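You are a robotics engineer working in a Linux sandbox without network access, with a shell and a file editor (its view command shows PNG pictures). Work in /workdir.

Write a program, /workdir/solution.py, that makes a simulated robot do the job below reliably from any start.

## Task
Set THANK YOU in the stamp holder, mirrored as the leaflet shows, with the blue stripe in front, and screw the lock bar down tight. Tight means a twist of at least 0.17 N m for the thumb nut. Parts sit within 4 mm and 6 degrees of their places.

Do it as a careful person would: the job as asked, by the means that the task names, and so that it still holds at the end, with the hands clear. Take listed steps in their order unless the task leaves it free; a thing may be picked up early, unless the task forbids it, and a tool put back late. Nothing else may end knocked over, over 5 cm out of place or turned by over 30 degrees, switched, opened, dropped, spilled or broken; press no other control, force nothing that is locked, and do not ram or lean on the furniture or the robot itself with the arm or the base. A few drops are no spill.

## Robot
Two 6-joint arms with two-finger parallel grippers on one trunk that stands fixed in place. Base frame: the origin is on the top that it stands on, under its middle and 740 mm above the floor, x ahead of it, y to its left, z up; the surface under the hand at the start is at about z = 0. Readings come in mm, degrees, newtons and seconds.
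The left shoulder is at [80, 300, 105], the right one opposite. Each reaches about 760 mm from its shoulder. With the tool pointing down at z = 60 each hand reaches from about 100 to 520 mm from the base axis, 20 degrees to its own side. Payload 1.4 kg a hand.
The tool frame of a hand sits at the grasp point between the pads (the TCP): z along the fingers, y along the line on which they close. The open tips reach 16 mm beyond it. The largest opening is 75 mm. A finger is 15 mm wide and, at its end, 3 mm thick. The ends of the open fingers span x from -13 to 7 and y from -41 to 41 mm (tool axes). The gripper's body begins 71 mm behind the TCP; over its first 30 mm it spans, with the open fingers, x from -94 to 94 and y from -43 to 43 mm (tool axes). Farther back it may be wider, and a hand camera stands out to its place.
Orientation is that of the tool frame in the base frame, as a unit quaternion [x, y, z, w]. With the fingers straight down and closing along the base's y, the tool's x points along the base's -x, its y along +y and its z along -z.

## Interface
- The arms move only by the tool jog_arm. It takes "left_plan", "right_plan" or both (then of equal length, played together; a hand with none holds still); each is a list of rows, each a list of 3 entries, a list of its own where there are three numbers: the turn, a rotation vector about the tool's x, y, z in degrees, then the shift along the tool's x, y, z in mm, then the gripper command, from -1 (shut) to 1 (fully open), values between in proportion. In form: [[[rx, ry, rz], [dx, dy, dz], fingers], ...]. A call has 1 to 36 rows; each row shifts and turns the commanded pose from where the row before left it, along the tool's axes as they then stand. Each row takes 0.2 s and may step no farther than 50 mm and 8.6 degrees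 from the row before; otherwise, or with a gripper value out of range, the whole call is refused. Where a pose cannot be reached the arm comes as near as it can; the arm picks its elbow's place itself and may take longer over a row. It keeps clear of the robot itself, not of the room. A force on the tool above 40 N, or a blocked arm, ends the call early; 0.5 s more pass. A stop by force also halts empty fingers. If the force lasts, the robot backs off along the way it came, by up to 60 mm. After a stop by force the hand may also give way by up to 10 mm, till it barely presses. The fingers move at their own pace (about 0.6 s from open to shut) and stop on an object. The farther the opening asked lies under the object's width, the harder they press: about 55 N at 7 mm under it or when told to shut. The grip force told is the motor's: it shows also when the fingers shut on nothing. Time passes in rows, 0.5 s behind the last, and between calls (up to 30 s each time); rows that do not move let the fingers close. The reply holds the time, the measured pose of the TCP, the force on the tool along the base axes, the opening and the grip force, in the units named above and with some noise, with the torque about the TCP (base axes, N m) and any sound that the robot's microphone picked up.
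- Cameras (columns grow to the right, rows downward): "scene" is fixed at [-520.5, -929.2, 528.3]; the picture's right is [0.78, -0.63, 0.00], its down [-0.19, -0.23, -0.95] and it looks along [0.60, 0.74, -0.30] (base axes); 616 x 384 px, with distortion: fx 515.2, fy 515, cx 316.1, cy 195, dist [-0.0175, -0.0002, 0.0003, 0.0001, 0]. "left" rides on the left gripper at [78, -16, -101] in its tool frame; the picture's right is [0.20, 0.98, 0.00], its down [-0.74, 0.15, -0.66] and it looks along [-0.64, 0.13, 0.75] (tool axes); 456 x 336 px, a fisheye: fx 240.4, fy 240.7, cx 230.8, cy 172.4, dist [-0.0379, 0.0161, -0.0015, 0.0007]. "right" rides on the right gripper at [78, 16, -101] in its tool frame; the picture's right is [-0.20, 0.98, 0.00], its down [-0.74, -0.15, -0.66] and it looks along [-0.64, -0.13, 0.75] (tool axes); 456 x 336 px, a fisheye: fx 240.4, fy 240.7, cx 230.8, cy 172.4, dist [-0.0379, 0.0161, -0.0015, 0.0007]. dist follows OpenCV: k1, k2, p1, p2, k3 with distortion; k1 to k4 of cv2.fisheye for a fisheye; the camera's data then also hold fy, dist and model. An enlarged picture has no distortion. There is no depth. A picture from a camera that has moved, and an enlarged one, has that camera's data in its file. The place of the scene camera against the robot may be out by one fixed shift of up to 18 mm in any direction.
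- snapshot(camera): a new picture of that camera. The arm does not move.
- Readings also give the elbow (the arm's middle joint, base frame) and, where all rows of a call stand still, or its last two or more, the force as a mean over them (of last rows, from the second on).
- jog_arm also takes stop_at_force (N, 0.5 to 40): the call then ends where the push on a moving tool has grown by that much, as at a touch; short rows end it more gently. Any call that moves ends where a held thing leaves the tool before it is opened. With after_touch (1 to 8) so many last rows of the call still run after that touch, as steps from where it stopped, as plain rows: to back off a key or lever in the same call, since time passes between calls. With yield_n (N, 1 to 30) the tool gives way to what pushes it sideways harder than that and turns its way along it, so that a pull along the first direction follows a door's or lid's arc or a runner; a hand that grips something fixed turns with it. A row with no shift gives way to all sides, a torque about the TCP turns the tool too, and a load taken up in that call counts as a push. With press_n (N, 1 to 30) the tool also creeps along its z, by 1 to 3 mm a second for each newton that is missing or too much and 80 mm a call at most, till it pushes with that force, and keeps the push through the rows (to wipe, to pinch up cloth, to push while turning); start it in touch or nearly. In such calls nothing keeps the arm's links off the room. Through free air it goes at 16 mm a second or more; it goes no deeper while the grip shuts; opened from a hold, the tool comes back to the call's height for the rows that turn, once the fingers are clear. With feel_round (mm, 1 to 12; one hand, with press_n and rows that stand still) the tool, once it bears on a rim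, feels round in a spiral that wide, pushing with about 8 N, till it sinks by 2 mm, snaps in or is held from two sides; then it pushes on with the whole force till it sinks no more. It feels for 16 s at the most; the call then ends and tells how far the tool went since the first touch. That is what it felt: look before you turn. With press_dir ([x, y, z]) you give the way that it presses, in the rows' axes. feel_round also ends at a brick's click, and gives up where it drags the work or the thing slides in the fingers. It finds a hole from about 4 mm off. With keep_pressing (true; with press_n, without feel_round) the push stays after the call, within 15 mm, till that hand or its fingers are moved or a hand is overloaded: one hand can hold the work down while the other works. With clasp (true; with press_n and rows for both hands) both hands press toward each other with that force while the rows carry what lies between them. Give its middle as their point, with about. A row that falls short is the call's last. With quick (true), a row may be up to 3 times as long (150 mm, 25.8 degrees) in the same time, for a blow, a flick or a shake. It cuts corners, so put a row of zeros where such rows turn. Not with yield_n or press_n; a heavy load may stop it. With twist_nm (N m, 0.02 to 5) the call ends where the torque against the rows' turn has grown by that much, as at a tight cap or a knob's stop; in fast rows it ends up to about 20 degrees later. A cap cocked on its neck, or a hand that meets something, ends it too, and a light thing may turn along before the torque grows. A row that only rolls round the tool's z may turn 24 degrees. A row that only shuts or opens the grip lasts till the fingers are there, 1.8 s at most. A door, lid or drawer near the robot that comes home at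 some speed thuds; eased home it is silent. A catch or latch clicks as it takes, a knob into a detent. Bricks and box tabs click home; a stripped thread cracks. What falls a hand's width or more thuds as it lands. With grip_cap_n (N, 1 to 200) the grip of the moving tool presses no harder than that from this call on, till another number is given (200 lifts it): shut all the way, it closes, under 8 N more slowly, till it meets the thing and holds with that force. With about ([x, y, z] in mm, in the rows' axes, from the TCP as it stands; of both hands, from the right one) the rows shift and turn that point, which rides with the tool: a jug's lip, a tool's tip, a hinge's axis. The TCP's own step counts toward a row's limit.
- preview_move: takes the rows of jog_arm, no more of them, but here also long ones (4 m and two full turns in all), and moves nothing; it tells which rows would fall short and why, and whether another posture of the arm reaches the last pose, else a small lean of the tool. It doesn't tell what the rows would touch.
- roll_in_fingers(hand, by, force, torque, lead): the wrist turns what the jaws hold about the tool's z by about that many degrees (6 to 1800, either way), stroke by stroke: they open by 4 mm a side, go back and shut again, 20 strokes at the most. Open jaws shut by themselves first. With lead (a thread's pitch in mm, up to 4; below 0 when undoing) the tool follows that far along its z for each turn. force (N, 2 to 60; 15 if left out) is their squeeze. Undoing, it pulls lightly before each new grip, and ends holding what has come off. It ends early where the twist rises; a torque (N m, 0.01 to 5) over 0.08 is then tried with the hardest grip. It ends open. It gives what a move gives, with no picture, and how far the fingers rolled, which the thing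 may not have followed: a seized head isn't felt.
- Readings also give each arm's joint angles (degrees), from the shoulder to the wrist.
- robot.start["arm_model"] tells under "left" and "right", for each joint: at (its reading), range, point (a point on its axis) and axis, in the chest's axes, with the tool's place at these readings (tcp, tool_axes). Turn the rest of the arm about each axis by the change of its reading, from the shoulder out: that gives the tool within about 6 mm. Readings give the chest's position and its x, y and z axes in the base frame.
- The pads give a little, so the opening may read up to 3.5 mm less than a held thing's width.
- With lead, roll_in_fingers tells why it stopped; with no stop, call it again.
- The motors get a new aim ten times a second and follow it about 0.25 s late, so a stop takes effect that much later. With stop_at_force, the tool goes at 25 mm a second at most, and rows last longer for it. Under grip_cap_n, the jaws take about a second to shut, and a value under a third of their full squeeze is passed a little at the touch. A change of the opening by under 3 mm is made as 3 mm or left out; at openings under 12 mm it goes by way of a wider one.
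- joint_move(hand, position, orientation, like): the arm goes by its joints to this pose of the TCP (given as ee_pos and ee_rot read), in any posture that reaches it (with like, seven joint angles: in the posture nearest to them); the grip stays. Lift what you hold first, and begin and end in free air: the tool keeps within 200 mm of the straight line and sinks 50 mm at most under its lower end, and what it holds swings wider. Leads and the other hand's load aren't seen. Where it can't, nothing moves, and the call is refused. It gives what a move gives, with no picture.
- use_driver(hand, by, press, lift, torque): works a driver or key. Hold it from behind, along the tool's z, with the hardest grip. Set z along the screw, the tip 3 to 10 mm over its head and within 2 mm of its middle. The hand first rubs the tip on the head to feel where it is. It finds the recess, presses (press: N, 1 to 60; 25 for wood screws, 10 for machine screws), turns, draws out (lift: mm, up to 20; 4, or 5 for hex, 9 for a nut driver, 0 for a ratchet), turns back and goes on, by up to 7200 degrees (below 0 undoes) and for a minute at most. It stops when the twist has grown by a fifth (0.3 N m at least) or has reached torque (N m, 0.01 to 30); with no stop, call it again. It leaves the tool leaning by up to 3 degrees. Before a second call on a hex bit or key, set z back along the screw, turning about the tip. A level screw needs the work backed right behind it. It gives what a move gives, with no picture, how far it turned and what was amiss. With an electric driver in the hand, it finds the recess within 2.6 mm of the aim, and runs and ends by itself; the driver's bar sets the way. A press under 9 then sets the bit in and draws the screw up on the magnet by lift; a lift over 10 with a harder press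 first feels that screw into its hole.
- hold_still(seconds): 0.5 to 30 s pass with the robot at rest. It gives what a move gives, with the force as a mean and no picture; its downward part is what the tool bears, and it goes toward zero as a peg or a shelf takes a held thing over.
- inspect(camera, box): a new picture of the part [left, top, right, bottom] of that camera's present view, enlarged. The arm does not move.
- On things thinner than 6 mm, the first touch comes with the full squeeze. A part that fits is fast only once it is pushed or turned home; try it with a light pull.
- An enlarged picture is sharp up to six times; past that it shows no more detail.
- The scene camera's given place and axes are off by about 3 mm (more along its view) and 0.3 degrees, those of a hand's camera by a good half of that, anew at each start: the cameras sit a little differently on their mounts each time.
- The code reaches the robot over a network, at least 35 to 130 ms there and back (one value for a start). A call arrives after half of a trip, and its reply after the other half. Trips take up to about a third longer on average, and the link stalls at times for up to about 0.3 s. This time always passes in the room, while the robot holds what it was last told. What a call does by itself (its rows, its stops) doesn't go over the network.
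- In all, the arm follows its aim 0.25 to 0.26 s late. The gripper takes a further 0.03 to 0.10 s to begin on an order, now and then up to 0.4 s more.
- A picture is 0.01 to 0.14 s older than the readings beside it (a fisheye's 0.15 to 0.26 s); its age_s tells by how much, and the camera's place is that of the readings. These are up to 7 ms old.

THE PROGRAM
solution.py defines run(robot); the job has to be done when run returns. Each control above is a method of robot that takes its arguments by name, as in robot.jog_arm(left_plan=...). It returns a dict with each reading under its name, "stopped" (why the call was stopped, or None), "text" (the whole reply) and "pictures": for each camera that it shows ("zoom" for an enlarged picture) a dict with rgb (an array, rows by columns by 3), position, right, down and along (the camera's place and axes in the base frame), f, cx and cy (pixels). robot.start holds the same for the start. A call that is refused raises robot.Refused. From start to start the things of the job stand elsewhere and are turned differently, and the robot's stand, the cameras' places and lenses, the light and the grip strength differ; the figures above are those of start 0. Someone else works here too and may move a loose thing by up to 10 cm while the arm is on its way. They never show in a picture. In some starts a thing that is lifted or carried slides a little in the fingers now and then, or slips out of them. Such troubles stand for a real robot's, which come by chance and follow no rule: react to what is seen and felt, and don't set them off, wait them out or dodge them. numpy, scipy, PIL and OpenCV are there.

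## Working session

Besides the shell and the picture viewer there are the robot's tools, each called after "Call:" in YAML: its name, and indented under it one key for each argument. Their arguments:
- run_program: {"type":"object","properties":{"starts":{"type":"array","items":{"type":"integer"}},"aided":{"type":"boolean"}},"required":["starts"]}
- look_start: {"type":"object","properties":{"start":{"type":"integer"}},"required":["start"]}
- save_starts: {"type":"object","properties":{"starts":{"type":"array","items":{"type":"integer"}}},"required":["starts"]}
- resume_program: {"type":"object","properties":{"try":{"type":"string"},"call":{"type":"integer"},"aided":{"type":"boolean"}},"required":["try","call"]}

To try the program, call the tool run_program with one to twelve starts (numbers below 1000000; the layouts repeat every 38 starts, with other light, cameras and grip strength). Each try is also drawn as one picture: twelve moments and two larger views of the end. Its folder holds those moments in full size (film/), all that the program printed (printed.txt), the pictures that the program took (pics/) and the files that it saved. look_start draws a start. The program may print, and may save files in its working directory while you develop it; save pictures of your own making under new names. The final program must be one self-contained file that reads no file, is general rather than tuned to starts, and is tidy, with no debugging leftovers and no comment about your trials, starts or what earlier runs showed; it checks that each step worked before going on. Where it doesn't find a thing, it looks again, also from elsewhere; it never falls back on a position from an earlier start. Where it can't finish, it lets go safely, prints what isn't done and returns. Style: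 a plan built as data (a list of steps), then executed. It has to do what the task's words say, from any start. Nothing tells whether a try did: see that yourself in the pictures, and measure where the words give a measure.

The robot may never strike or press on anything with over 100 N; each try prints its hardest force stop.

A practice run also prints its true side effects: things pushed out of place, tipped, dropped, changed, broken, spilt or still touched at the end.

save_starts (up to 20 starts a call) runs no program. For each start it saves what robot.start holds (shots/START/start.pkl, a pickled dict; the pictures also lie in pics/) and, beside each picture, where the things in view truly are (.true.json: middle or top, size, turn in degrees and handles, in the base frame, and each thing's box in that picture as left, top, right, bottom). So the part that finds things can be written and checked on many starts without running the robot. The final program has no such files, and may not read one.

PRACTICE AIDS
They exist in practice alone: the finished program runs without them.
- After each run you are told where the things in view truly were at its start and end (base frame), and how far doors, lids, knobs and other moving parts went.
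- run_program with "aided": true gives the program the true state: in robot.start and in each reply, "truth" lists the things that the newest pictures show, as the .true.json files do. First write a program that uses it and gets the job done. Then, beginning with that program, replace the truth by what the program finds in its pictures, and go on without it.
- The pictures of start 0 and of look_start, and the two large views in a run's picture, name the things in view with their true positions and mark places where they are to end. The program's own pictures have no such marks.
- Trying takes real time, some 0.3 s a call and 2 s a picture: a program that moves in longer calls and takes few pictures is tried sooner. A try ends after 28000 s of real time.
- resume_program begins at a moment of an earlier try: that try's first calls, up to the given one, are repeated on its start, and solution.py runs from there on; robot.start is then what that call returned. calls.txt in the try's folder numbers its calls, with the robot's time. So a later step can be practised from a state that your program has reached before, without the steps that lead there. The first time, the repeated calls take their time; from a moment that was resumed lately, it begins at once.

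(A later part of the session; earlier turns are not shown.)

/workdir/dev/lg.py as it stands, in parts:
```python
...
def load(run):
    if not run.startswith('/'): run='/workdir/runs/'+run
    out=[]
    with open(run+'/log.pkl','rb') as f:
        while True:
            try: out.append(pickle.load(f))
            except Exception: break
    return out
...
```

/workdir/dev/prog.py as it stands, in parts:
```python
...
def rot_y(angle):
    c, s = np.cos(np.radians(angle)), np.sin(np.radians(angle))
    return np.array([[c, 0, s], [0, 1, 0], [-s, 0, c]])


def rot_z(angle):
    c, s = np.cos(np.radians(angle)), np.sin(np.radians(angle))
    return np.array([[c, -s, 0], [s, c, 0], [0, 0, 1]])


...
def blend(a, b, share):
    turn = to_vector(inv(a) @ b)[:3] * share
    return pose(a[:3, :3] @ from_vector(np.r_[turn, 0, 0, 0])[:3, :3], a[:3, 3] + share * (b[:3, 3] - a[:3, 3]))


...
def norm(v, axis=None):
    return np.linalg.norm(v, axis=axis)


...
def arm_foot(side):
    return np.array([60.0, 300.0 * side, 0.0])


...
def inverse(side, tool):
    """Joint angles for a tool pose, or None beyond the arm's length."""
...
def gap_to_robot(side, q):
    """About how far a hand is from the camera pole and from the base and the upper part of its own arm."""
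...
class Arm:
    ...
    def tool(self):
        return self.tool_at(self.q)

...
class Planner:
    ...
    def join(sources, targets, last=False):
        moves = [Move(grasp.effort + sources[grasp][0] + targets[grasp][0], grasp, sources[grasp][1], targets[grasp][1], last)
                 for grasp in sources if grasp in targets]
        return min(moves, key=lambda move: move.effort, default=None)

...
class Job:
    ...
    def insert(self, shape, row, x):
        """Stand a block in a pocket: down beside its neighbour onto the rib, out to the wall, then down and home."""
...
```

```bash
cd /workdir; cat dev/x_body.py; cat dev/bodyfit.py; cat dev/hooks.py; cat dev/tracer.py; cat dev/lg.py dev/ed.py dev/build.py
```

```text
import numpy as np,contextlib,pickle,re
import prog as P
PARK=np.array([-80,25,55,85,90,0.])
def script(R):
    job=P.Job(R); job.unfold()
    for arm in job.arms: arm.follow([PARK])
    rnd=np.random.default_rng(int(abs(R.start['left_ee_pos'][2]*1000+R.start['right_ee_pos'][0]*77)))
    out=[]
    for arm in job.arms:
        arm.follow([P.folded(0),P.folded(45)]); arm.find_aim(); side=arm.side; n=0
        while n<420:
            zone=rnd.choice(['own','own','other','other','pole'])
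            yaw=rnd.uniform(0,360); lean=rnd.choice([-30,-20,-10,0,0,10,10,20,30,40]); tilt=rnd.choice([0,0,0,-28,28,-14,14])
            if zone=='pole':
                a=np.radians(rnd.uniform(-100,100)); c=rnd.uniform(55,110)*np.array([np.cos(a),np.sin(a)])
            else:
                c=np.array([rnd.uniform(-10,170),rnd.uniform(130,330)])
                d=np.hypot(max(abs(c[0]-60)-36,0),max(200-c[1],0))
                if not 8<d<60: continue
                c[1]*=side if zone=='own' else -side
            poses=[P.tool_down(*c,z,yaw,lean)@P.pose(P.rot_x(tilt)) for z in np.linspace(130,15,24)]
            qs=[P.inverse(side,p) for p in poses]
            if min(map(P.joint_room,qs))<1: continue
            n+=1
            pre=[P.forward(side,q) for q in np.linspace(arm.q,qs[0],7)[1:]]
            path=pre+poses
            arm.opening=rnd.choice([32,40,40,48])
            rows=[P.to_vector(P.inv(a)@b) for a,b in zip([arm.aim]+path,path)]
            try: t=R.r.preview_move(**arm.plan(rows))['text']
            except R.Refused as e: t='refused '+str(e)
            out.append((side,zone,arm.opening,np.array(path),t))
        arm.follow([P.folded(0),PARK])
    pickle.dump(out,open('body.pkl','wb'))
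    print('finished')
import pickle,re,numpy as np,collections,sys
sys.path.insert(0,'/workdir/dev')
import prog as P
np.set_printoptions(precision=1,suppress=True,linewidth=200)
def data():
    D=[]
    for s in range(4): D+=pickle.load(open(f'/workdir/runs/031_start{s}/body.pkl','rb'))
    out=[]
    for side,foot,op,path,t in D:
        m=re.search(r'\(row (\d+): ([^;]*); short by ([\d.]+)',t)
        if not m: out.append((side,foot,op,path,None,t[:30])); continue
        out.append((side,foot,op,path,int(m[1])-1,m[2]))
    return out
if __name__=='__main__':
    D=data()
    print(collections.Counter((d[1],d[5],None if d[4] is None else d[4]>=6) for d in D))
    for foot in (False,True):
        r=[np.linalg.norm(d[3][d[4]][:2,3]-(P.arm_foot(d[0])[:2] if foot else 0)) for d in D if d[1]==foot and d[4] and d[4]>6]
        print(foot,np.histogram(r,np.arange(40,200,10))[0])
        r=[np.linalg.norm(d[3][-1][:2,3]-(P.arm_foot(d[0])[:2] if foot else 0)) for d in D if d[1]==foot and d[4] is None]
        print(' free to',np.histogram(r,np.arange(40,200,10))[0])
import numpy as np, functools
def install(P,R):
    J={}
    def wrap(cls,name,before=None,after=None):
        f=getattr(cls,name)
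        def g(*a,**k):
            if before: before(*a,**k)
            r=f(*a,**k)
            if after: after(r,*a,**k)
            return r
        setattr(cls,name,g)
    say=lambda *a:print('%4d %4.0f'%(R.n,R.clock),*a)
    xyy=lambda p:'(%.0f %.0f %.0f)'%(p[0,3],p[1,3],P.yaw_of(p))
    wrap(P.Job,'__init__',None,lambda r,j,*a:J.update(j=j))
    co=P.carry_out
    def carry_out(job,title,*a):
        say('=====',title); return co(job,title,*a)
    P.carry_out=carry_out
    def tr(name):
        H=[t for t in R.truth if 'holder' in t['name']]
        if not H: return ''
        H=P.flat(*H[0]['centre'][:2],H[0]['yaw'])@P.shift(y=3.5); o=[]
        for t in R.truth:
            if 'yaw' not in t or 'centre' not in t: continue
            n=t['name'].replace('letter ','').replace(' block','').replace('lock ','').replace('thumb ','')
            p=P.inv(H)@P.flat(*t['centre'][:2],t['yaw'],t['centre'][2])
            if n.lower()==name.lower() and abs(p[0,3])<100 and abs(p[1,3])<60: o.append('%s[%.0f %.0f %.0f y%.0f t%.0f]'%(n,*p[:3,3],P.yaw_of(p),t['tilt']))
        return 'TRUE '+' '.join(o)
    J['tr']=tr
    def surveyed(r,j): say('holder',xyy(j.holder),' '.join('%s%s%.1f'%(t.shape.name,xyy(t.place),t.weight) for t in j.table.loose),'pics',R.pics)
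    wrap(P.Job,'survey',None,surveyed)
    def planned(m,pl,thing,*a):
        g=m.grasp; t=g.pose@P.tool_down(0,0,0,0)
        say('move',thing.shape.name,g.arm.name,'turn %.0f lean %.0f'%(P.yaw_of(t),P.tilt_of(t)*np.sign(np.cos(np.radians(P.yaw_of(t)))*g.pose[0,2]+np.sin(np.radians(P.yaw_of(t)))*g.pose[1,2]+1e-9)),xyy(m.source),'->',xyy(m.target),'effort %.1f'%m.effort,'last' if m.last else 'DETOUR')
    wrap(P.Planner,'next_move',None,planned); wrap(P.Planner,'aside',None,planned)
    wrap(P.Job,'approach',None,lambda r,j,t,m:r or say('NOT THERE',t.shape.name))
    wrap(P.Job,'take',None,lambda r,j,s,m:say(' took w%.1f'%j.arm.width,P.to_vector(m.grasp.pose@j.load.held)))
    fs=P.fit_shape
    def fit_shape(view,shape,guess,*a,**k):
        s=fs(view,shape,guess,*a,**k); J['fit']=(s,P.to_vector(P.inv(guess)@s.pose)); return s
    P.fit_shape=fit_shape
    last=lambda:'%.2f %.2f s%.1f %s'%(J['fit'][0].score,J['fit'][0].shown,J['fit'][0].surprise,J['fit'][1])
    wrap(P.Load,'look',None,lambda r,l:say('  load',last(),P.to_vector(P.inv(l.taken)@l.held)))
    wrap(P.Eyes,'see_holder',None,lambda r,*a,**k:say('  holder',last()))
    wrap(P.Eyes,'find_holder',None,lambda r,e,a,*b:r and say('  find_holder',a.name,last(),xyy(e.calibration.holder)))
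    wrap(P.Eyes,'measure',None,lambda r,*a,**k:say('  measure',last()))
    def eased(r,arm,*a,**k):
        j=J['j']
        if j.load: say('  at',P.to_vector(P.inv(j.holder)@j.load.place) if P.apart(j.holder,j.load.place)<100 else j.load.place[:3,3])
    wrap(P.Arm,'ease',None,eased)
    wrap(P.Eyes,'see_blocks',None,lambda r,e,a,bs,*c:say(' blocks',' '.join('%s %.1f%s %s'%(b.shape.name,b.place[0,3],'' if b in r else ' UNSEEN',tr(b.shape.name)[5:]) for b in bs)))
    wrap(P.Job,'press_bar',None,lambda r,j:say(' pressed',tr('bar')))
    wrap(P.Job,'rub',None,lambda r,j,*a:say('  rubbed tcp z %.1f'%j.arm.tool[2,3],tr(j.load.shape.name if j.load else 'bar')))
    wrap(P.Eyes,'see_part',None,lambda r,e,a,s,*b:say('  part',type(s).__name__,last(),r,tr('nut')))
    wrap(P.Arm,'passable',None,lambda r,a,p:r==len(p) or say('  blocked',r,len(p)))
    wrap(P.Job,'best_stroke',None,lambda r,*a:say(' stroke',r[0].name,r[1:]))
    wrap(P.Job,'twist',None,lambda r,j,a,n,*b:say('  twist tz %.2f z %.1f to %d'%(r,n.place[2,3],b[1])))
    wrap(P.Job,'recover',lambda j:say('RECOVER'))
    R.J=J
    return J
"""dev wrapper: runs prog.run with a trace in out.txt, a picture-free log.pkl"""
import sys,pickle,re,time,contextlib,traceback,functools,resource
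import numpy as np, cv2
cv2.setNumThreads(1)
np.set_printoptions(precision=1,suppress=True,linewidth=200)
class Log:
    def __init__(s,robot):
        s.r=robot; s.start=robot.start; s.Refused=robot.Refused; s.log=[]; s.n=0; s.clock=0; s.pics=0; s.truth=[]; s.f=open('log.pkl','wb'); s.add('start',{},robot.start)
    def add(s,n,k,r):
        r=dict(r)
        if r.get('pictures'): r['pictures']={c:dict(p,rgb=cv2.imencode('.jpg',p['rgb'],[1,97,cv2.IMWRITE_JPEG_SAMPLING_FACTOR,cv2.IMWRITE_JPEG_SAMPLING_FACTOR_444])[1]) for c,p in r['pictures'].items()}
        pickle.dump((n,k,r,None),s.f); s.f.flush()
    def __getattr__(s,n):
        def f(**k):
            try: r=getattr(s.r,n)(**k)
            except s.Refused as e: print('   REFUSED',n,e); raise
            s.n+=1; s.add(n,k,r); s.clock=r.get('clock',s.clock)
            if n in('snapshot','inspect'): s.pics+=1; s.truth=r.get('truth') or []
            elif n!='preview_move':
                odd=[l for l in r['text'].split('\n') if l.strip() and not re.match(r'(clock|left_|right_|chest|left joints allow|right joints allow)',l) and not re.match(r'(done|ran|moved)\b[^;:]*$',l)]
                if odd: print('   #%d %s:'%(s.n,n),' | '.join(odd)[:300])
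            return r
        return f
def traced(P,script=None):
    def run(robot):
        out=sys.stdout
        with open('out.txt','w',buffering=1) as f, contextlib.redirect_stdout(f):
            R=Log(robot); import hooks; hooks.install(P,R)
            try: (script or P.run)(R)
            except Exception: traceback.print_exc(file=f); print('CRASH',file=out)
            print('END clock %.0f calls %d pics %d cpu %.0f mem %d'%(R.clock,R.n,R.pics,time.process_time(),resource.getrusage(0).ru_maxrss//1000))
        print(open('out.txt').read().strip().split('\n')[-2][:100])
    return run
import pickle,cv2,numpy as np,glob
def load(run):
    if not run.startswith('/'): run='/workdir/runs/'+run
    out=[]
    with open(run+'/log.pkl','rb') as f:
        while True:
            try: out.append(pickle.load(f))
            except Exception: break
    return out
def pic(r,cam=None):
    p=r['pictures']; c=cam or list(p)[0]
    return dict(p[c],rgb=cv2.imdecode(p[c]['rgb'],1))
def sub(p,a,b,n=1):
    p='/workdir/dev/parts/'+p; s=open(p).read(); assert s.count(a)>=1,(p,a); open(p,'w').write(s.replace(a,b) if n==0 else s.replace(a,b,n))
def between(p,a,b,new):
    p='/workdir/dev/parts/'+p; s=open(p).read(); i=s.index(a); j=s.index(b,i) if b else len(s); open(p,'w').write(s[:i]+new+s[j:])
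import glob
src='\n\n'.join(open(f).read().strip('\n')+'\n' for f in sorted(glob.glob('/workdir/dev/parts/*.py')))
open('/workdir/dev/prog.py','w').write(src)
compile(src,'prog.py','exec')
```

```bash
cd /workdir; cat > dev/bodyfit2.py <<'EOF'
import pickle,re,numpy as np,collections,sys
sys.path.insert(0,'/workdir/dev')
import prog as P
np.set_printoptions(precision=1,suppress=True,linewidth=200)
def data():
    out=[]
    for s in (7,28,3):
        for side,zone,op,path,t in pickle.load(open(f'/workdir/runs/035_start{s}/body.pkl','rb')):
            m=re.search(r'row (\d+): ([^;]*); short by ([\d.]+)',t)
            out.append((s,side,str(zone),op,path,int(m[1])-1 if m else None,m[2] if m else t[:40]))
    return out
if __name__=='__main__':
    D=data()
    for k,v in sorted(collections.Counter((d[0],d[2],d[6],None if d[5] is None else d[5]>=6) for d in D).items(),key=str): print(k,v)
EOF
python dev/bodyfit2.py; tail -30 runs/033_start31/out.txt | cut -c1-220
```

```text
(28, 'other', "the arm would meet the robot's body", False) 5
(28, 'other', "the arm would meet the robot's body", True) 53
(28, 'other', 'every row is in reach', None) 65
(28, 'other', 'the arm would meet the other arm', False) 1
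(28, 'other', 'the arm would meet the other arm', True) 4
(28, 'own', "the arm would meet the robot's body", False) 28
(28, 'own', "the arm would meet the robot's body", True) 160
(28, 'own', 'every row is in reach', None) 94
(28, 'pole', "the arm would meet the robot's body", False) 132
(28, 'pole', "the arm would meet the robot's body", True) 130
(28, 'pole', 'every row is in reach', None) 168
(3, 'other', "the arm would meet the robot's body", False) 2
(3, 'other', "the arm would meet the robot's body", True) 55
(3, 'other', 'every row is in reach', None) 54
(3, 'other', 'the arm would meet the other arm', True) 9
(3, 'own', "the arm would meet the robot's body", False) 23
(3, 'own', "the arm would meet the robot's body", True) 143
(3, 'own', 'every row is in reach', None) 80
(3, 'pole', "the arm would meet the robot's body", False) 142
(3, 'pole', "the arm would meet the robot's body", True) 158
(3, 'pole', 'every row is in reach', None) 174
(7, 'other', "the arm would meet the robot's body", False) 7
(7, 'other', "the arm would meet the robot's body", True) 52
(7, 'other', 'every row is in reach', None) 82
(7, 'other', 'the arm would meet the other arm', False) 2
(7, 'other', 'the arm would meet the other arm', True) 6
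(7, 'own', "the arm would meet the robot's body", False) 18
(7, 'own', "the arm would meet the robot's body", True) 153
(7, 'own', 'every row is in reach', None) 78
(7, 'pole', "the arm would meet the robot's body", False) 117
(7, 'pole', "the arm would meet the robot's body", True) 163
(7, 'pole', 'every row is in reach', None) 162
2933 3576   at [ 0.4 -0.2  0.1  1.8  0.7 41.3]
2935 3589   at [ 0.4 -0.  -0.   1.9  0.5 41.5]
2935 3589   rubbed tcp z 63.5 TRUE bar[2 -2 68 y0 t1]
2936 3593   at [ 0.8 -0.8  0.   1.3  1.3 41.3]
2937 3597   at [-0.1 -0.1 -0.1  0.3 -1.6 59.7]
2938 3597   load 0.52 0.78 s0.0 [ 1.1 -0.3 -0.1  0.5  0.4 -1.6] [ 0.1 -0.1 -0.5  1.4  1.8 -0. ]
2939 3597   holder 0.54 0.50 s1.6 [ 1.3 -0.5  0.1  0.6  0.6  0.2]
2940 3603   at [-0.4  0.3 -0.1  0.  -0.3 43.3]
2941 3607   at [-0.1  0.1  0.1 -1.3 -1.3 43.6]
2942 3610   at [-0.   0.2  0.1 -1.2 -0.4 44.6]
2943 3614   at [ 0.2 -0.3  0.1  0.8  0.5 40.9]
2944 3620   at [ 0.3 -0.3 -0.   1.6  0.6 40.8]
2946 3630   at [ 0.1 -0.1 -0.   1.6  0.8 40.8]
2948 3643   at [ 0.7 -0.   0.3  1.6  0.3 41.7]
2948 3643   rubbed tcp z 64.0 TRUE bar[-0 -4 66 y0 t1]
2950 3648   at [ 1.  -0.4  0.   1.7  0.8 41.1]
2951 3652   at [ 0.4  0.2  0.3 -1.1  1.  59. ]
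put the lock bar on: it does not go on
2951 3652 RECOVER
2957 3658   load 0.58 0.79 s0.0 [-0.6  0.6  0.3  0.  -0.5  0.7] [ 0.  -0.  -0.4  1.5  1.7  0.1]
2961 3668   at [  0.   -0.4  17.4  43.6 -89.7   0.1]
2964 3674 move bar left turn 0 lean 10 (261 -26 -60) -> (339 37 -77) effort 0.1 last
2973 3680   measure 0.59 0.93 s1.0 [ 1.4 -0.8 -0.1  0.4  0.2 -0.5]
2977 3696  took w16.3 [ 0.  -0.  -0.  -0.4  0.  -0.7]
   #2978 jog_arm: stopped in row 8 (left hand): the held thing left the tool; the commanded pose is now the measured one
put the lock bar on: stopped in row 8 (left hand): the held thing left the tool; the commanded pose is now the measured one
2978 3699 RECOVER
2983 3706 ===== take the hands away
Not done: put the lock bar on; press the lock bar down; put the right nut on; put the left nut on; tighten the right nut; tighten the left nut
END clock 3714 calls 2987 pics 1868 cpu 638 mem 269
```

```bash
cd /workdir; cat > dev/hard.py <<'EOF'
import json,glob,numpy as np
def layout(i):
    T={}
    for f in sorted(glob.glob(f'/workdir/shots/{i}/pics/*.true.json')):
        d=json.load(open(f))
        for t in (d if isinstance(d,list) else d.get('things',d)):
            T[(t['name'],tuple(np.round(t.get('centre',t.get('top',[0,0,0])))))]=t
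    return list(T.values())
if __name__=='__main__':
    for i in range(38):
        o=[]
        for t in layout(i):
            if 'centre' not in t: continue
            x,y,z=t['centre']
            dp=np.hypot(x,y); db=np.hypot(max(abs(x-60)-45,0),max(abs(abs(y)-300)-116,0))
            if (dp<135 or db<50 or x<20) and z<40: o.append('%s(%.0f %.0f y%.0f)'%(t['name'].replace('letter ','').replace(' block',''),x,y,t.get('yaw',0)))
        if o: print(i,' '.join(o))
EOF
python dev/hard.py; ls shots/34/pics
```

```text
0 thumb nut(62 -64 y60)
1 h(154 246 y-128)
4 k(104 -62 y-28)
5 o(47 -94 y-5)
6 t(0 -124 y81) k(127 183 y51) o(99 -46 y161) thumb nut(25 -79 y39)
7 thumb nut(130 24 y71)
8 heart(78 -23 y135)
9 h(111 135 y-26) o(43 -104 y117) heart(109 51 y-7)
14 h(126 139 y-150) o(83 -77 y-123)
15 u(129 31 y87)
17 heart(57 159 y124)
18 h(134 294 y32)
19 t(47 92 y-95) a(88 -34 y56) u(125 32 y-19) thumb nut(115 -171 y116)
20 heart(100 4 y55)
21 k(55 154 y-73) y(102 -41 y-139)
22 thumb nut(101 -83 y-126)
23 t(94 42 y87) thumb nut(75 -152 y-17)
26 n(78 49 y104) k(152 218 y22)
27 a(137 -191 y-178)
29 y(127 -9 y76)
31 t(133 -203 y35)
33 a(151 -176 y82)
34 t(56 176 y14) heart(1 162 y-149)
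35 thumb nut(114 -12 y-135)
000_left.json
000_left.png
000_left.true.json
000_right.json
000_right.png
000_right.true.json
000_scene.json
000_scene.png
000_scene.true.json
```

View /workdir/shots/34/pics/000_scene.png

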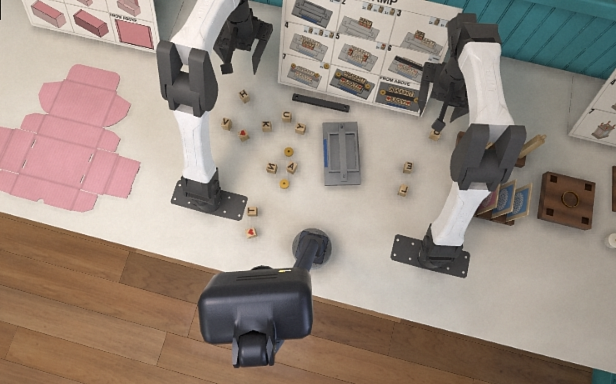

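```bash
cd /workdir; cat > dev/bodyfit3.py <<'EOF'
import pickle,re,numpy as np,collections,sys
sys.path.insert(0,'/workdir/dev')
import prog as P, bodyfit2, bodyfit
np.set_printoptions(precision=1,suppress=True,linewidth=200)
def samples():
    """mirrored to the left arm. rows: kind (0 contact,1 free), zone, opening, tool(16), q"""
    D=[(d[1],d[2],d[3],d[4],d[5],d[6]) for d in bodyfit2.data()]+[(d[0],'own' if d[1] else 'pole',d[2],d[3],d[4],d[5]) for d in bodyfit.data()]
    M=np.diag([1,-1,1,1.]); C=[];F=[]
    for i,(side,zone,op,path,k,t) in enumerate(D):
        if 'meet' not in t and k is not None: continue
        if side<0: path=M@path@M
        if k is None: free=[path[j] for j in (9,14,19,23,26,29)]
        elif k>=7: C.append((zone,op,P.blend(path[k-1],path[k],.5),t)); free=[path[j] for j in range(k-3,6,-6)]
        else: continue
        F+=[(zone,op,p) for p in free]
    return C,F
def prep(L):
    T=np.array([l[2] for l in L]); Q=np.array([P.inverse(1,t) for t in T]); op=np.array([l[1] for l in L],float)
    foot=P.arm_foot(1); sh=[];el=[];wr=[];wr2=[]
    for q in Q:
        sw=P.rot_z(-q[0]); s=foot+sw@P.SHOULDER; e=s+P.UPPER_ARM*sw@P.rot_y(q[1])[:,2]; w=e+P.FOREARM*sw@P.rot_y(q[1]+q[2]-P.FOREARM_BEND)[:,2]
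        sh.append(s);el.append(e);wr.append(w);wr2.append(w+P.WRIST*sw@P.rot_y(q[1:4].sum())[:,2])
    return dict(T=T,Q=Q,op=op,zone=np.array([l[0] for l in L]),sh=np.array(sh),el=np.array(el),wr=np.array(wr),wr2=np.array(wr2))
if __name__=='__main__':
    C,F=samples(); c,f=prep(C),prep(F); pickle.dump((c,f),open('/workdir/dev/body2.pkl','wb'))
    for name,d in (('contact',c),('free',f)):
        g=np.array([P.gap_to_robot(1,q) for q in d['Q']])
        for z in ('pole','own','other'):
            print(name,z,(d['zone']==z).sum(),np.percentile(g[d['zone']==z],[1,5,25,50,75,95,99]))
EOF
python dev/bodyfit3.py
```

```text
Traceback (most recent call last):
  File "/workdir/dev/bodyfit3.py", line 25, in <module>
    C,F=samples(); c,f=prep(C),prep(F); pickle.dump((c,f),open('/workdir/dev/body2.pkl','wb'))
        ~~~~~~~^^
  File "/workdir/dev/bodyfit3.py", line 12, in samples
    if k is None: free=[path[j] for j in (9,14,19,23,26,29)]
                        ~~~~^^^
IndexError: index 23 is out of bounds for axis 0 with size 23
```

```bash
cd /workdir; sed -i 's/free=\[path\[j\] for j in (9,14,19,23,26,29)\]/free=[path[j] for j in range(len(path)-1,7,-4)]/' dev/bodyfit3.py; python dev/bodyfit3.py
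```

```text
contact pole 1170 [-10.7  -7.   -2.1   1.8   5.4  26.   41.7]
contact own 964 [-9.9 -7.7 -2.7  0.8  3.3  9.5 19.4]
contact other 179 [ -4.   -0.2  40.8  76.7 109.7 150.1 151.2]
free pole 6958 [ -0.7   4.6  16.4  33.   48.8  82.6 104.4]
free own 3950 [-2.4  3.2 12.7 27.4 43.2 69.3 87.7]
free other 1662 [  5.2  20.7  48.2  74.9 109.3 151.2 151.2]
```

```bash
cd /workdir; cat > dev/bodyfit4.py <<'EOF'
import pickle,numpy as np,sys
sys.path.insert(0,'/workdir/dev')
import prog as P
from scipy.optimize import least_squares
np.set_printoptions(precision=1,suppress=True,linewidth=200)
c,f=pickle.load(open('/workdir/dev/body2.pkl','rb'))
D={k:np.concatenate([c[k],f[k]]) for k in c}; nc=len(c['Q']); N=len(D['Q']); isC=np.arange(N)<nc
def centres(B,idx=slice(None)):
    T=D['T'][idx]
    loc=np.repeat(B[None,:,:3],len(T),0).copy()
    loc[:,:,1]+=FING[None]*D['op'][idx][:,None]/2
    pts=np.einsum('nij,nbj->nbi',T[:,:3,:3],loc)+T[:,None,:3,3]
    return pts
def dist(pts,prim,idx=slice(None)):
    kind,p=prim
    if kind=='cap':
        a,r=p[:3],p[3:6]-p[:3]; o=pts-a; t=np.clip(o@r/(r@r),0,1); return np.linalg.norm(o-t[...,None]*r,axis=-1)-p[6]
    if kind=='box2':   # mirrored in y about 0; x0,x1,y0,y1,top,r
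        q=np.stack([np.maximum(p[0]-pts[...,0],pts[...,0]-p[1]),np.maximum(p[2]-abs(pts[...,1]),abs(pts[...,1])-p[3]),pts[...,2]-p[4]],-1)
        return np.linalg.norm(np.maximum(q,0),axis=-1)+np.minimum(q.max(-1),0)-p[5]
    if kind=='box':   # x0,x1,yhalf,top,r
        q=np.stack([np.maximum(p[0]-pts[...,0],pts[...,0]-p[1]),abs(pts[...,1])-p[2],pts[...,2]-p[3]],-1)
        return np.linalg.norm(np.maximum(q,0),axis=-1)+np.minimum(q.max(-1),0)-p[4]
    if kind=='cyl':
        q=np.stack([np.hypot(pts[...,0]-p[0],pts[...,1])-p[1],pts[...,2]-p[2]],-1)
        return np.linalg.norm(np.maximum(q,0),axis=-1)+np.minimum(q.max(-1),0)
    if kind=='arm':
        a=D['sh'][idx][:,None]; r=(D['el'][idx]-D['sh'][idx])[:,None]; o=pts-a; t=np.clip((o*r).sum(-1)/(r*r).sum(-1),0,1); return np.linalg.norm(o-t[...,None]*r,axis=-1)-p[0]
def allpts(B,W,idx=slice(None)):
    return np.concatenate([centres(B,idx),D['wr'][idx][:,None],D['wr2'][idx][:,None]],1),np.r_[B[:,3],W]
def gaps(B,W,prims,idx=slice(None)):
    pts,r=allpts(B,W,idx)
    return np.stack([dist(pts,p,idx)-r for p in prims],-1)
def fit(B,W,prims,iters=25,reg=.02):
    def pack(): return np.r_[B.ravel(),W,np.concatenate([p for _,p in prims])]
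    def unpack(x):
        b=x[:B.size].reshape(B.shape); w=x[B.size:B.size+2]; i=B.size+2; pr=[]
        for k,p in prims: pr.append((k,x[i:i+len(p)])); i+=len(p)
        return b,w,pr
    x=pack(); x0=x.copy()
    for it in range(iters):
        G=gaps(*unpack(x)); g=G.reshape(N,-1).min(1); am=G.reshape(N,-1).argmin(1); bi,pi=np.divmod(am,len(prims))
        act=np.where(isC|(g<2))[0]
        def res(x):
            b,w,pr=unpack(x); pts,r=allpts(b,w,act); p=pts[np.arange(len(act)),bi[act]][:,None]; o=np.zeros(len(act))
            for k,prim in enumerate(pr):
                m=pi[act]==k
                if m.any(): o[m]=dist(p[m],prim,act[m])[:,0]-r[bi[act][m]]
            return o-np.where(isC[act],0,2)
        r0=res(x); J=np.array([(res(x+.01*u)-r0)/.01 for u in np.eye(len(x))]).T
        w=1/np.sqrt(1+(r0/3)**2)
        x=x-.7*np.linalg.solve(J.T@(J*w[:,None])+np.eye(len(x))*(reg+.5),J.T@(w*r0)+reg*(x-x0))
    return unpack(x)
def report(B,W,prims):
    G=gaps(B,W,prims).reshape(N,-1); g=G.min(1); bi,pi=np.divmod(G.argmin(1),len(prims))
    for z in ('pole','own','other'): print(z,'contact',np.percentile(g[isC&(D['zone']==z)],[0,1,5,25,50,75,95,99,100]),'free',np.percentile(g[~isC&(D['zone']==z)],[0,.2,1]))
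    for b,n in zip(B,np.bincount(bi[isC],minlength=len(B)+2)): print('  ball',b,n)
    print('  wrist',W,np.bincount(bi[isC],minlength=len(B)+2)[-2:])
    for (k,p),n in zip(prims,np.bincount(pi[isC],minlength=len(prims))): print('  ',k,p,n)
    return g,bi,pi
B=np.array([(0,0,-1,17),(0,0,-34,29),(-41,0,-84,53),(-68,0,-74,51),(-6,31,-79,26),(-6,-31,-79,26),(87,-19,-117,26),(74,-17,-101,27),(0,3,0,8),(0,-3,0,8),(-8,8,-30,14),(-8,-8,-30,14),(-44,0,-130,35),(40,-10,-100,25)],float)
FING=np.array([0]*8+[1,-1,1,-1,0,0])
prims=[('cap',np.array([0,0,0,0,0,23,44.])),('cap',np.array([19,0,60,-154,0,460,7.])),('cap',np.array([60,300,0,60,300,101,43.])),('box2',np.array([55,65,228,372,0,48.])),('arm',np.array([32.])),('cap',np.array([60,-300,0,60,-300,101,43.]))]
if __name__=='__main__':
    r=fit(B,np.array([60,40.]),prims,40); g,bi,pi=report(*r); pickle.dump(r,open('/tmp/fit.pkl','wb'))
    bad=np.where(isC&(g>10))[0]; print(len(bad))
    for i in bad[:30]: print(D['zone'][i],'%.0f'%g[i],D['T'][i][:3,3],D['T'][i][:3,2]*100,D['Q'][i],D['wr'][i])
EOF
time python dev/bodyfit4.py
```

```text
pole contact [-33.6 -11.   -6.9  -2.2   0.4   3.3  19.5  32.5  44.3] free [-21.5  -4.4  -0.3]
own contact [-14.7  -8.1  -6.   -2.3   0.1   2.4   6.9  12.2  29.2] free [-7.  -2.5  0.1]
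other contact [-9.8 -7.1 -4.2 -0.6  2.   4.4 12.7 20.  33.9] free [-6.6 -5.7  0. ]
  ball [-3.   0.7  4.4 26.1] 391
  ball [ -6.1  -0.7 -40.6  37.3] 281
  ball [-39.7   1.2 -86.5  56.5] 107
  ball [-62.    0.5 -82.5  57.4] 547
  ball [ -4.1  38.5 -80.5  22.4] 170
  ball [  5.6 -41.3 -71.9  12.1] 150
  ball [  90.7  -18.3 -121.1   23.4] 279
  ball [  80.4  -16.8 -107.3   25.3] 255
  ball [ 15.    5.9 -13.  -10. ] 3
  ball [ -0.2  -1.6 -34.3   3.9] 9
  ball [-14.4   5.8 -36.4   1.9] 2
  ball [-30.  -23.5 -46.8  -5.2] 8
  ball [ -44.    0. -130.   35.] 0
  ball [  39.1   -7.4 -114.8   17.9] 17
  wrist [73.1 39.7] [94  0]
   cap [-8.2 -2.5  1.5 -1.4  1.2 37.7 35.7] 405
   cap [  15.9   -2.2   58.9 -144.4   20.3  463.2    8.1] 771
   cap [ 42.6 294.2   2.6  59.  300.7  97.7  47.2] 102
   box2 [ 50.5  68.2 221.2 377.6  38.6  18.8] 396
   arm [30.3] 614
   cap [  56.5 -280.2    6.9   65.9 -326.6  123.7   34.5] 25
138
pole 24 [ 62.   44.2 127.5] [ 14.3  -9.9 -98.5] [ 105.   -11.9  117.    71.5   99.4 -110.2] [  3.8  89.7 357.6]
pole 28 [  -2.4 -107.9   77.5] [ 15.4 -18.6 -97. ] [106.8  32.3  75.1  64.8 101.6 -34.4] [-59.1 -95.2 312.3]
own 14 [146.6 186.9  17.5] [ 45.9  28.9 -84. ] [ 92.8   1.8 142.6  56.  116.3 -27.4] [ 49.2  80.5 204.7]
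other 20 [   1.6 -176.    97.5] [ 38.9 -51.4 -76.5] [106.8  32.7  74.3  46.6 121.4   7.3] [-60.  -96.6 313. ]
pole 10 [ 76.6 -23.5 127.5] [ -3.4 -29.3 -95.6] [ 93.1   0.4 104.3  58.2  89.  -57.3] [ 45.2  26.4 364.9]
own 23 [ -2.4 149.3  92.5] [  -0.   -0. -100.] [113.6 -14.  124.2  69.8  90.   -4.1] [-22.8 110.3 332.9]
pole 11 [53.2 52.6 37.5] [ 43.8 -31.9 -84. ] [101.8 -15.4 139.7  40.8 119.6  84.5] [ 21.8 118.  270.9]
other 12 [  28.3 -148.9   67.5] [ 23.7 -40.5 -88.3] [105.1  28.4  87.6  43.5 109.5 -48.2] [-42.3 -78.6 283.7]
other 10 [  95.7 -166.1   17.5] [ 18.7 -52.6 -83. ] [ 92.9  27.9 100.5  19.8 102.3 -33.3] [ 41.3 -72.3 233.5]
pole 10 [13.3 89.3 32.5] [ 11.9 -12.6 -98.5] [ 99.5  -8.7 133.   49.6  98.   52.4] [ 24.5  86.6 277.6]
other 13 [ 127.6 -205.2   37.5] [ 14.8 -53.8 -83. ] [ 88.   33.3  87.4  26.2  97.5 -41. ] [  74.  -106.   252.5]
own 29 [ -5.1 177.   62.5] [ -2.   17.2 -98.5] [106.2 -10.2 130.8  68.6  86.1  22.6] [  0.   93.9 291.8]
other 10 [  25.  -161.3   32.5] [-24.9 -15.8 -95.6] [84.1 41.8 72.2 58.2 74.7 63.6] [ 105.4 -141.8  257.2]
pole 18 [ 82.4  62.  107.5] [ 50.2 -24.5 -83. ] [103.3  -7.8 119.1  60.4 123.   22.6] [  6.2  72.2 333.8]
own 10 [ 25.7 158.6  67.5] [-12.2 -12.3 -98.5] [106.3 -28.1 137.7  61.6  85.3 -28.1] [ 18.7 159.2 312.1]
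own 24 [ 29.1 157.1 107.5] [ 13.1  11.4 -98.5] [114.2 -11.  121.   79.1  94.2 -24.5] [-30.2  99.  336.8]
pole 23 [26.1 81.5 62.5] [  3.8 -23.9 -97. ] [114.3 -16.7 134.6  50.4  97.7 -57.4] [-17.6 128.  296.4]
pole 20 [ 2.3 80.4 62.5] [ 16.8  -4.3 -98.5] [101.1  -8.4 125.5  62.3 100.   86.6] [ 16.4  77.6 308. ]
other 10 [  12.8 -175.4   22.5] [  5.  -33.8 -94. ] [96.1 40.  73.7 46.9 94.9 13.7] [  13.1 -135.6  263.7]
pole 33 [59.5 81.7 42.5] [ 58.6 -26.5 -76.6] [109.7 -13.4 138.   51.5 129.8  83.9] [ -5.6 116.6 272.1]
pole 28 [34.7 83.1 52.5] [ 33.3  -7.7 -94. ] [100.7 -10.3 129.4  60.  110.   87.6] [ 19.7  87.7 297.9]
pole 27 [ 9.6 94.5 57.5] [-12.9  11.6 -98.5] [ 107.3  -11.9  129.5   66.5   80.9 -114.9] [ -2.8  99.  302.8]
other 13 [ 121.1 -186.3   42.5] [ 17.4 -23.8 -95.6] [ 91.4  38.   76.6  51.7 100.4 -89.7] [  49.3 -130.1  265.7]
pole 29 [57.1 72.2 67.5] [  -0.    0. -100.] [ 101.6  -11.3  127.9   63.4   90.  -102.6] [ 17.   90.2 307.9]
other 11 [  99.2 -170.2   22.5] [ 16.3 -51.7 -84. ] [89.2 28.7 95.7 23.8 98.9 -8.6] [ 65.6 -82.9 247.3]
pole 19 [-0.7 84.9 87.5] [ 17.3   1.8 -98.5] [102.2 -10.4 121.4  72.2  99.5 108.5] [ 12.8  82.4 332.9]
pole 12 [ 41.8  54.2 127.5] [ 49.8  -4.8 -86.6] [104.6  -3.5 107.5  81.2 119.6 100.5] [ -4.7  52.  367.3]
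own 16 [ -9.3 155.2  37.5] [-40.   24.7 -88.3] [ 96.6  -1.  131.2  62.5  64.8 -27.9] [ 32.2  60.6 256.6]
other 12 [  26.8 -164.4   17.5] [ -8.3 -33.2 -94. ] [93.7 37.2 79.6 43.5 86.5 -9.7] [  32.2 -124.4  258.6]
own 17 [  6.1 143.1 112.5] [  -0.   -0. -100.] [108.4 -13.6 119.4  74.3  90.    2.3] [ -6.1 100.9 352.9]
real	0m31.907s
user	0m35.810s
sys	0m0.268s
```

```bash
cd /workdir; grep -n "=====" runs/033_start8/out.txt | tail -4; awk '/set the (right|left) heart/{f=1} f' runs/033_start8/out.txt | grep -v "  at \|  load\|  holder" | cut -c1-200 | head -70
```

```text
105: 304  472 ===== set O
119: 337  534 ===== set U
133: 364  585 ===== set the right heart
302: 647  800 ===== take the hands away
 364  585 ===== set the right heart
 364  585 move heart right turn 0 lean 40 (71 -24 136) -> (260 100 0) effort 10.2 DETOUR
 370  595   blocked 30 32
 370  595 move heart right turn 180 lean -30 (71 -24 136) -> (260 100 0) effort 12.7 DETOUR
 372  596   blocked 30 32
 372  596 move heart right turn 0 lean 30 (71 -24 136) -> (260 100 0) effort 16.9 DETOUR
 374  598   blocked 30 32
 374  598 move heart right turn 180 lean -20 (71 -24 136) -> (210 0 0) effort 20.9 DETOUR
 376  599   blocked 30 32
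 376  599 move heart left turn 180 lean -20 (71 -24 136) -> (210 0 0) effort 23.4 DETOUR
 381  603   blocked 30 32
 381  603 move heart right turn 0 lean 40 (71 -24 136) -> (260 100 0) effort 25.2 DETOUR
 386  606   blocked 30 32
 386  606 move heart right turn 180 lean -30 (71 -24 136) -> (260 100 0) effort 27.7 DETOUR
 388  608   blocked 30 32
 388  608 move heart right turn 0 lean 30 (71 -24 136) -> (260 100 0) effort 31.9 DETOUR
 390  609   blocked 30 32
 390  609 move heart right turn 0 lean 20 (71 -24 136) -> (210 0 0) effort 33.9 DETOUR
 392  610   blocked 30 32
 392  610 move heart right turn 180 lean -20 (71 -24 136) -> (210 0 0) effort 35.9 DETOUR
 394  612   blocked 30 32
 394  612 move heart left turn 90 lean 40 (71 -24 136) -> (210 0 150) effort 37.1 DETOUR
 400  616   blocked 30 32
 400  616 move heart left turn 180 lean -20 (71 -24 136) -> (210 0 0) effort 38.4 DETOUR
 402  618   blocked 30 32
 402  618 move heart right turn 0 lean 40 (71 -24 136) -> (260 100 0) effort 40.2 DETOUR
 407  621   blocked 30 32
 407  621 move heart right turn -90 lean -20 (71 -24 136) -> (210 0 -90) effort 41.2 DETOUR
 409  623   blocked 30 32
 409  623 move heart left turn 90 lean 30 (71 -24 136) -> (210 0 150) effort 42.2 DETOUR
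 414  626   blocked 30 32
 414  626 move heart right turn 180 lean -30 (71 -24 136) -> (260 100 0) effort 42.7 DETOUR
 419  630   blocked 30 32
 419  630 move heart right turn -90 lean -10 (71 -24 136) -> (210 0 180) effort 43.9 DETOUR
 421  631   blocked 30 32
 421  631 move heart right turn 0 lean 30 (71 -24 136) -> (260 100 0) effort 46.9 DETOUR
 423  633   blocked 30 32
 423  633 move heart right turn 0 lean 20 (71 -24 136) -> (210 0 0) effort 48.9 DETOUR
 425  634   blocked 30 32
 425  634 move heart left turn 90 lean 20 (71 -24 136) -> (210 0 150) effort 49.2 DETOUR
 430  638   blocked 30 32
set the right heart: it cannot be got hold of
 430  638 RECOVER
 431  639 move heart right turn -90 lean 0 (71 -24 136) -> (210 0 150) effort 50.5 DETOUR
 436  643   blocked 30 32
 436  643 move heart right turn 180 lean -20 (71 -24 136) -> (210 0 0) effort 50.9 DETOUR
 438  644   blocked 30 32
 438  644 move heart left turn 90 lean 40 (71 -24 136) -> (210 0 150) effort 52.1 DETOUR
 443  648   blocked 30 32
 443  648 move heart left turn 180 lean -20 (71 -24 136) -> (210 0 0) effort 53.4 DETOUR
 445  649   blocked 30 32
 445  649 move heart right turn -90 lean 10 (71 -24 136) -> (210 0 150) effort 53.4 DETOUR
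 450  653   blocked 30 32
 450  653 move heart right turn 0 lean 40 (71 -24 136) -> (260 100 0) effort 55.2 DETOUR
 452  654   blocked 30 32
 452  654 move heart left turn 90 lean 10 (71 -24 136) -> (210 0 150) effort 55.9 DETOUR
 457  658   blocked 30 32
 457  658 move heart right turn -90 lean -20 (71 -24 136) -> (210 0 -90) effort 56.2 DETOUR
 462  662   blocked 30 32
 462  662 move heart left turn 90 lean 30 (71 -24 136) -> (210 0 150) effort 57.2 DETOUR
 467  665   blocked 30 32
 467  665 move heart right turn 180 lean -30 (71 -24 136) -> (260 100 0) effort 57.7 DETOUR
 472  669   blocked 30 32
 472  669 move heart left turn 90 lean 0 (71 -24 136) -> (210 0 150) effort 58.4 DETOUR
 477  673   blocked 30 32
 477  673 move heart right turn -90 lean -10 (71 -24 136) -> (210 0 180) effort 58.9 DETOUR
 482  676   blocked 30 32
 482  676 move heart right turn -90 lean 20 (71 -24 136) -> (210 0 150) effort 60.0 DETOUR
 484  678   blocked 30 32
 484  678 move heart right turn 0 lean 30 (71 -24 136) -> (260 100 0) effort 61.9 DETOUR
```

```bash
cd /workdir; awk '/set H/{f=1} f' runs/033_start18/out.txt | grep -v "  at \|  load\|  holder" | cut -c1-200 | head -40; echo; awk '/set T/{f=1} f' runs/033_start34/out.txt | grep -v "  at \|  load\|  holder" | cut -c1-220 | head -60
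```

```text
 216  332 ===== set H
 216  332 move H right turn 90 lean 40 (137 294 32) -> (235 25 0) effort 31.9 DETOUR
 219  336   blocked 26 32
 220  336   blocked 19 32
 221  336   blocked 23 32
 222  336   blocked 19 32
 223  336   blocked 23 32
 224  336   blocked 19 32
 225  336   blocked 23 32
 225  336 move H left turn 180 lean -30 (137 294 -148) -> (385 175 -90) effort 32.8 DETOUR
 231  346   blocked 28 32
 231  346 move H right turn 90 lean 40 (137 294 32) -> (235 25 0) effort 46.9 DETOUR
 236  350   blocked 29 32
 237  350   blocked 19 32
 238  350   blocked 19 32
 239  350   blocked 19 32
 240  350   blocked 23 32
 241  350   blocked 23 32
 242  350   blocked 23 32
 242  350 move H left turn 180 lean -30 (137 294 -148) -> (385 175 -90) effort 47.8 DETOUR
 247  355   blocked 28 32
 247  355 move H left turn 0 lean -10 (137 294 32) -> (235 25 0) effort 60.1 DETOUR
 249  356   blocked 28 32
 250  356   blocked 19 32
 251  356   blocked 23 32
 251  356 move H right turn 90 lean 40 (137 294 32) -> (235 25 0) effort 61.9 DETOUR
 256  360   blocked 29 32
 257  360   blocked 19 32
 258  360   blocked 19 32
 259  360   blocked 19 32
 260  360   blocked 23 32
 261  360   blocked 23 32
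 262  360   blocked 23 32
 262  360 move H left turn 180 lean -30 (137 294 -148) -> (385 175 -90) effort 62.8 DETOUR
 267  365   blocked 28 32
 267  365 move H left turn 0 lean -10 (137 294 32) -> (235 25 0) effort 75.1 DETOUR
 269  366   blocked 28 32
 270  366   blocked 19 32
 271  366   blocked 23 32
 271  366 move H right turn 90 lean 40 (137 294 32) -> (235 25 0) effort 76.9 DETOUR

 146  185 ===== set T
 146  185 move T right turn 180 lean 0 (44 177 14) -> (279 -62 -99) effort 0.5 last
 152  195   blocked 30 32
 152  195 move T right turn 180 lean -10 (44 177 14) -> (279 -62 -99) effort 0.7 last
 154  196   blocked 30 32
 154  196 move T left turn 0 lean 10 (44 177 14) -> (279 -62 -99) effort 3.4 last
 159  199   blocked 31 32
 159  199 move T left turn 0 lean 0 (44 177 14) -> (279 -62 -99) effort 4.9 last
 161  200   blocked 30 32
 161  200 move T right turn 0 lean 20 (44 177 14) -> (335 -100 0) effort 0.3 DETOUR
 166  203   blocked 29 32
 167  203   blocked 28 32
 168  203   blocked 28 32
 169  203   blocked 26 32
 170  203   blocked 29 32
 171  203   blocked 28 32
 172  203   blocked 29 32
 172  203 move T right turn 90 lean 10 (44 177 14) -> (335 -100 0) effort 0.9 DETOUR
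 174  205   blocked 28 32
 175  205   blocked 22 32
 176  205   blocked 19 32
 177  205   blocked 19 32
 178  205   blocked 25 32
 179  205   blocked 23 32
 180  205   blocked 23 32
 180  205 move T right turn 180 lean -20 (44 177 14) -> (335 -100 -90) effort 1.4 DETOUR
 182  206   blocked 30 32
 182  206 move T right turn 0 lean 10 (44 177 14) -> (335 -100 -60) effort 1.3 DETOUR
 184  208   blocked 29 32
 185  208   blocked 27 32
 186  208   blocked 28 32
 187  208   blocked 20 32
 188  208   blocked 27 32
 189  208   blocked 27 32
 190  208   blocked 25 32
 190  208 move T right turn 0 lean 30 (44 177 14) -> (335 -100 0) effort 2.0 DETOUR
 192  209   blocked 30 32
 192  209 move T right turn 90 lean 20 (44 177 14) -> (335 -100 -90) effort 2.5 DETOUR
 194  210   blocked 30 32
 194  210 move T right turn 180 lean -30 (44 177 14) -> (160 25 180) effort 2.7 DETOUR
 196  211   blocked 29 32
 197  211   blocked 28 32
 198  211   blocked 28 32
 199  211   blocked 26 32
 200  211   blocked 28 32
 201  211   blocked 27 32
 202  211   blocked 28 32
 202  211 move T right turn 90 lean 30 (44 177 14) -> (335 -100 -90) effort 5.1 DETOUR
 204  213   blocked 30 32
 204  213 move T left turn 0 lean -10 (44 177 14) -> (160 25 -90) effort 6.7 DETOUR
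 209  217   blocked 30 32
 209  217 move T left turn 180 lean 10 (44 177 14) -> (160 -50 30) effort 6.6 DETOUR
 211  219   blocked 31 32
 211  219 move T left turn 180 lean 20 (44 177 14) -> (285 -150 120) effort 7.1 DETOUR
 213  220   blocked 30 32
 213  220 move T left turn -90 lean 0 (44 177 14) -> (160 -50 -30) effort 7.0 DETOUR
 220  229   measure 0.67 1.00 s1.9 [-0.9 -0.1 -0.1 -0.   0.2  1.4]
   #221 jog_arm: stops so far: 1, the hardest at 42 N | stopped in row 26 (left hand): the force on the tool passed its limit at 42 N (the readings are from after the stop) (hand on the robot's body); the commanded pose 
set T: stopped in row 26 (left hand): the force on the tool passed its limit at 42 N (the readings are from after the stop) (hand on the robot's body); the commanded pose is now the measured one
 221  235 RECOVER
```

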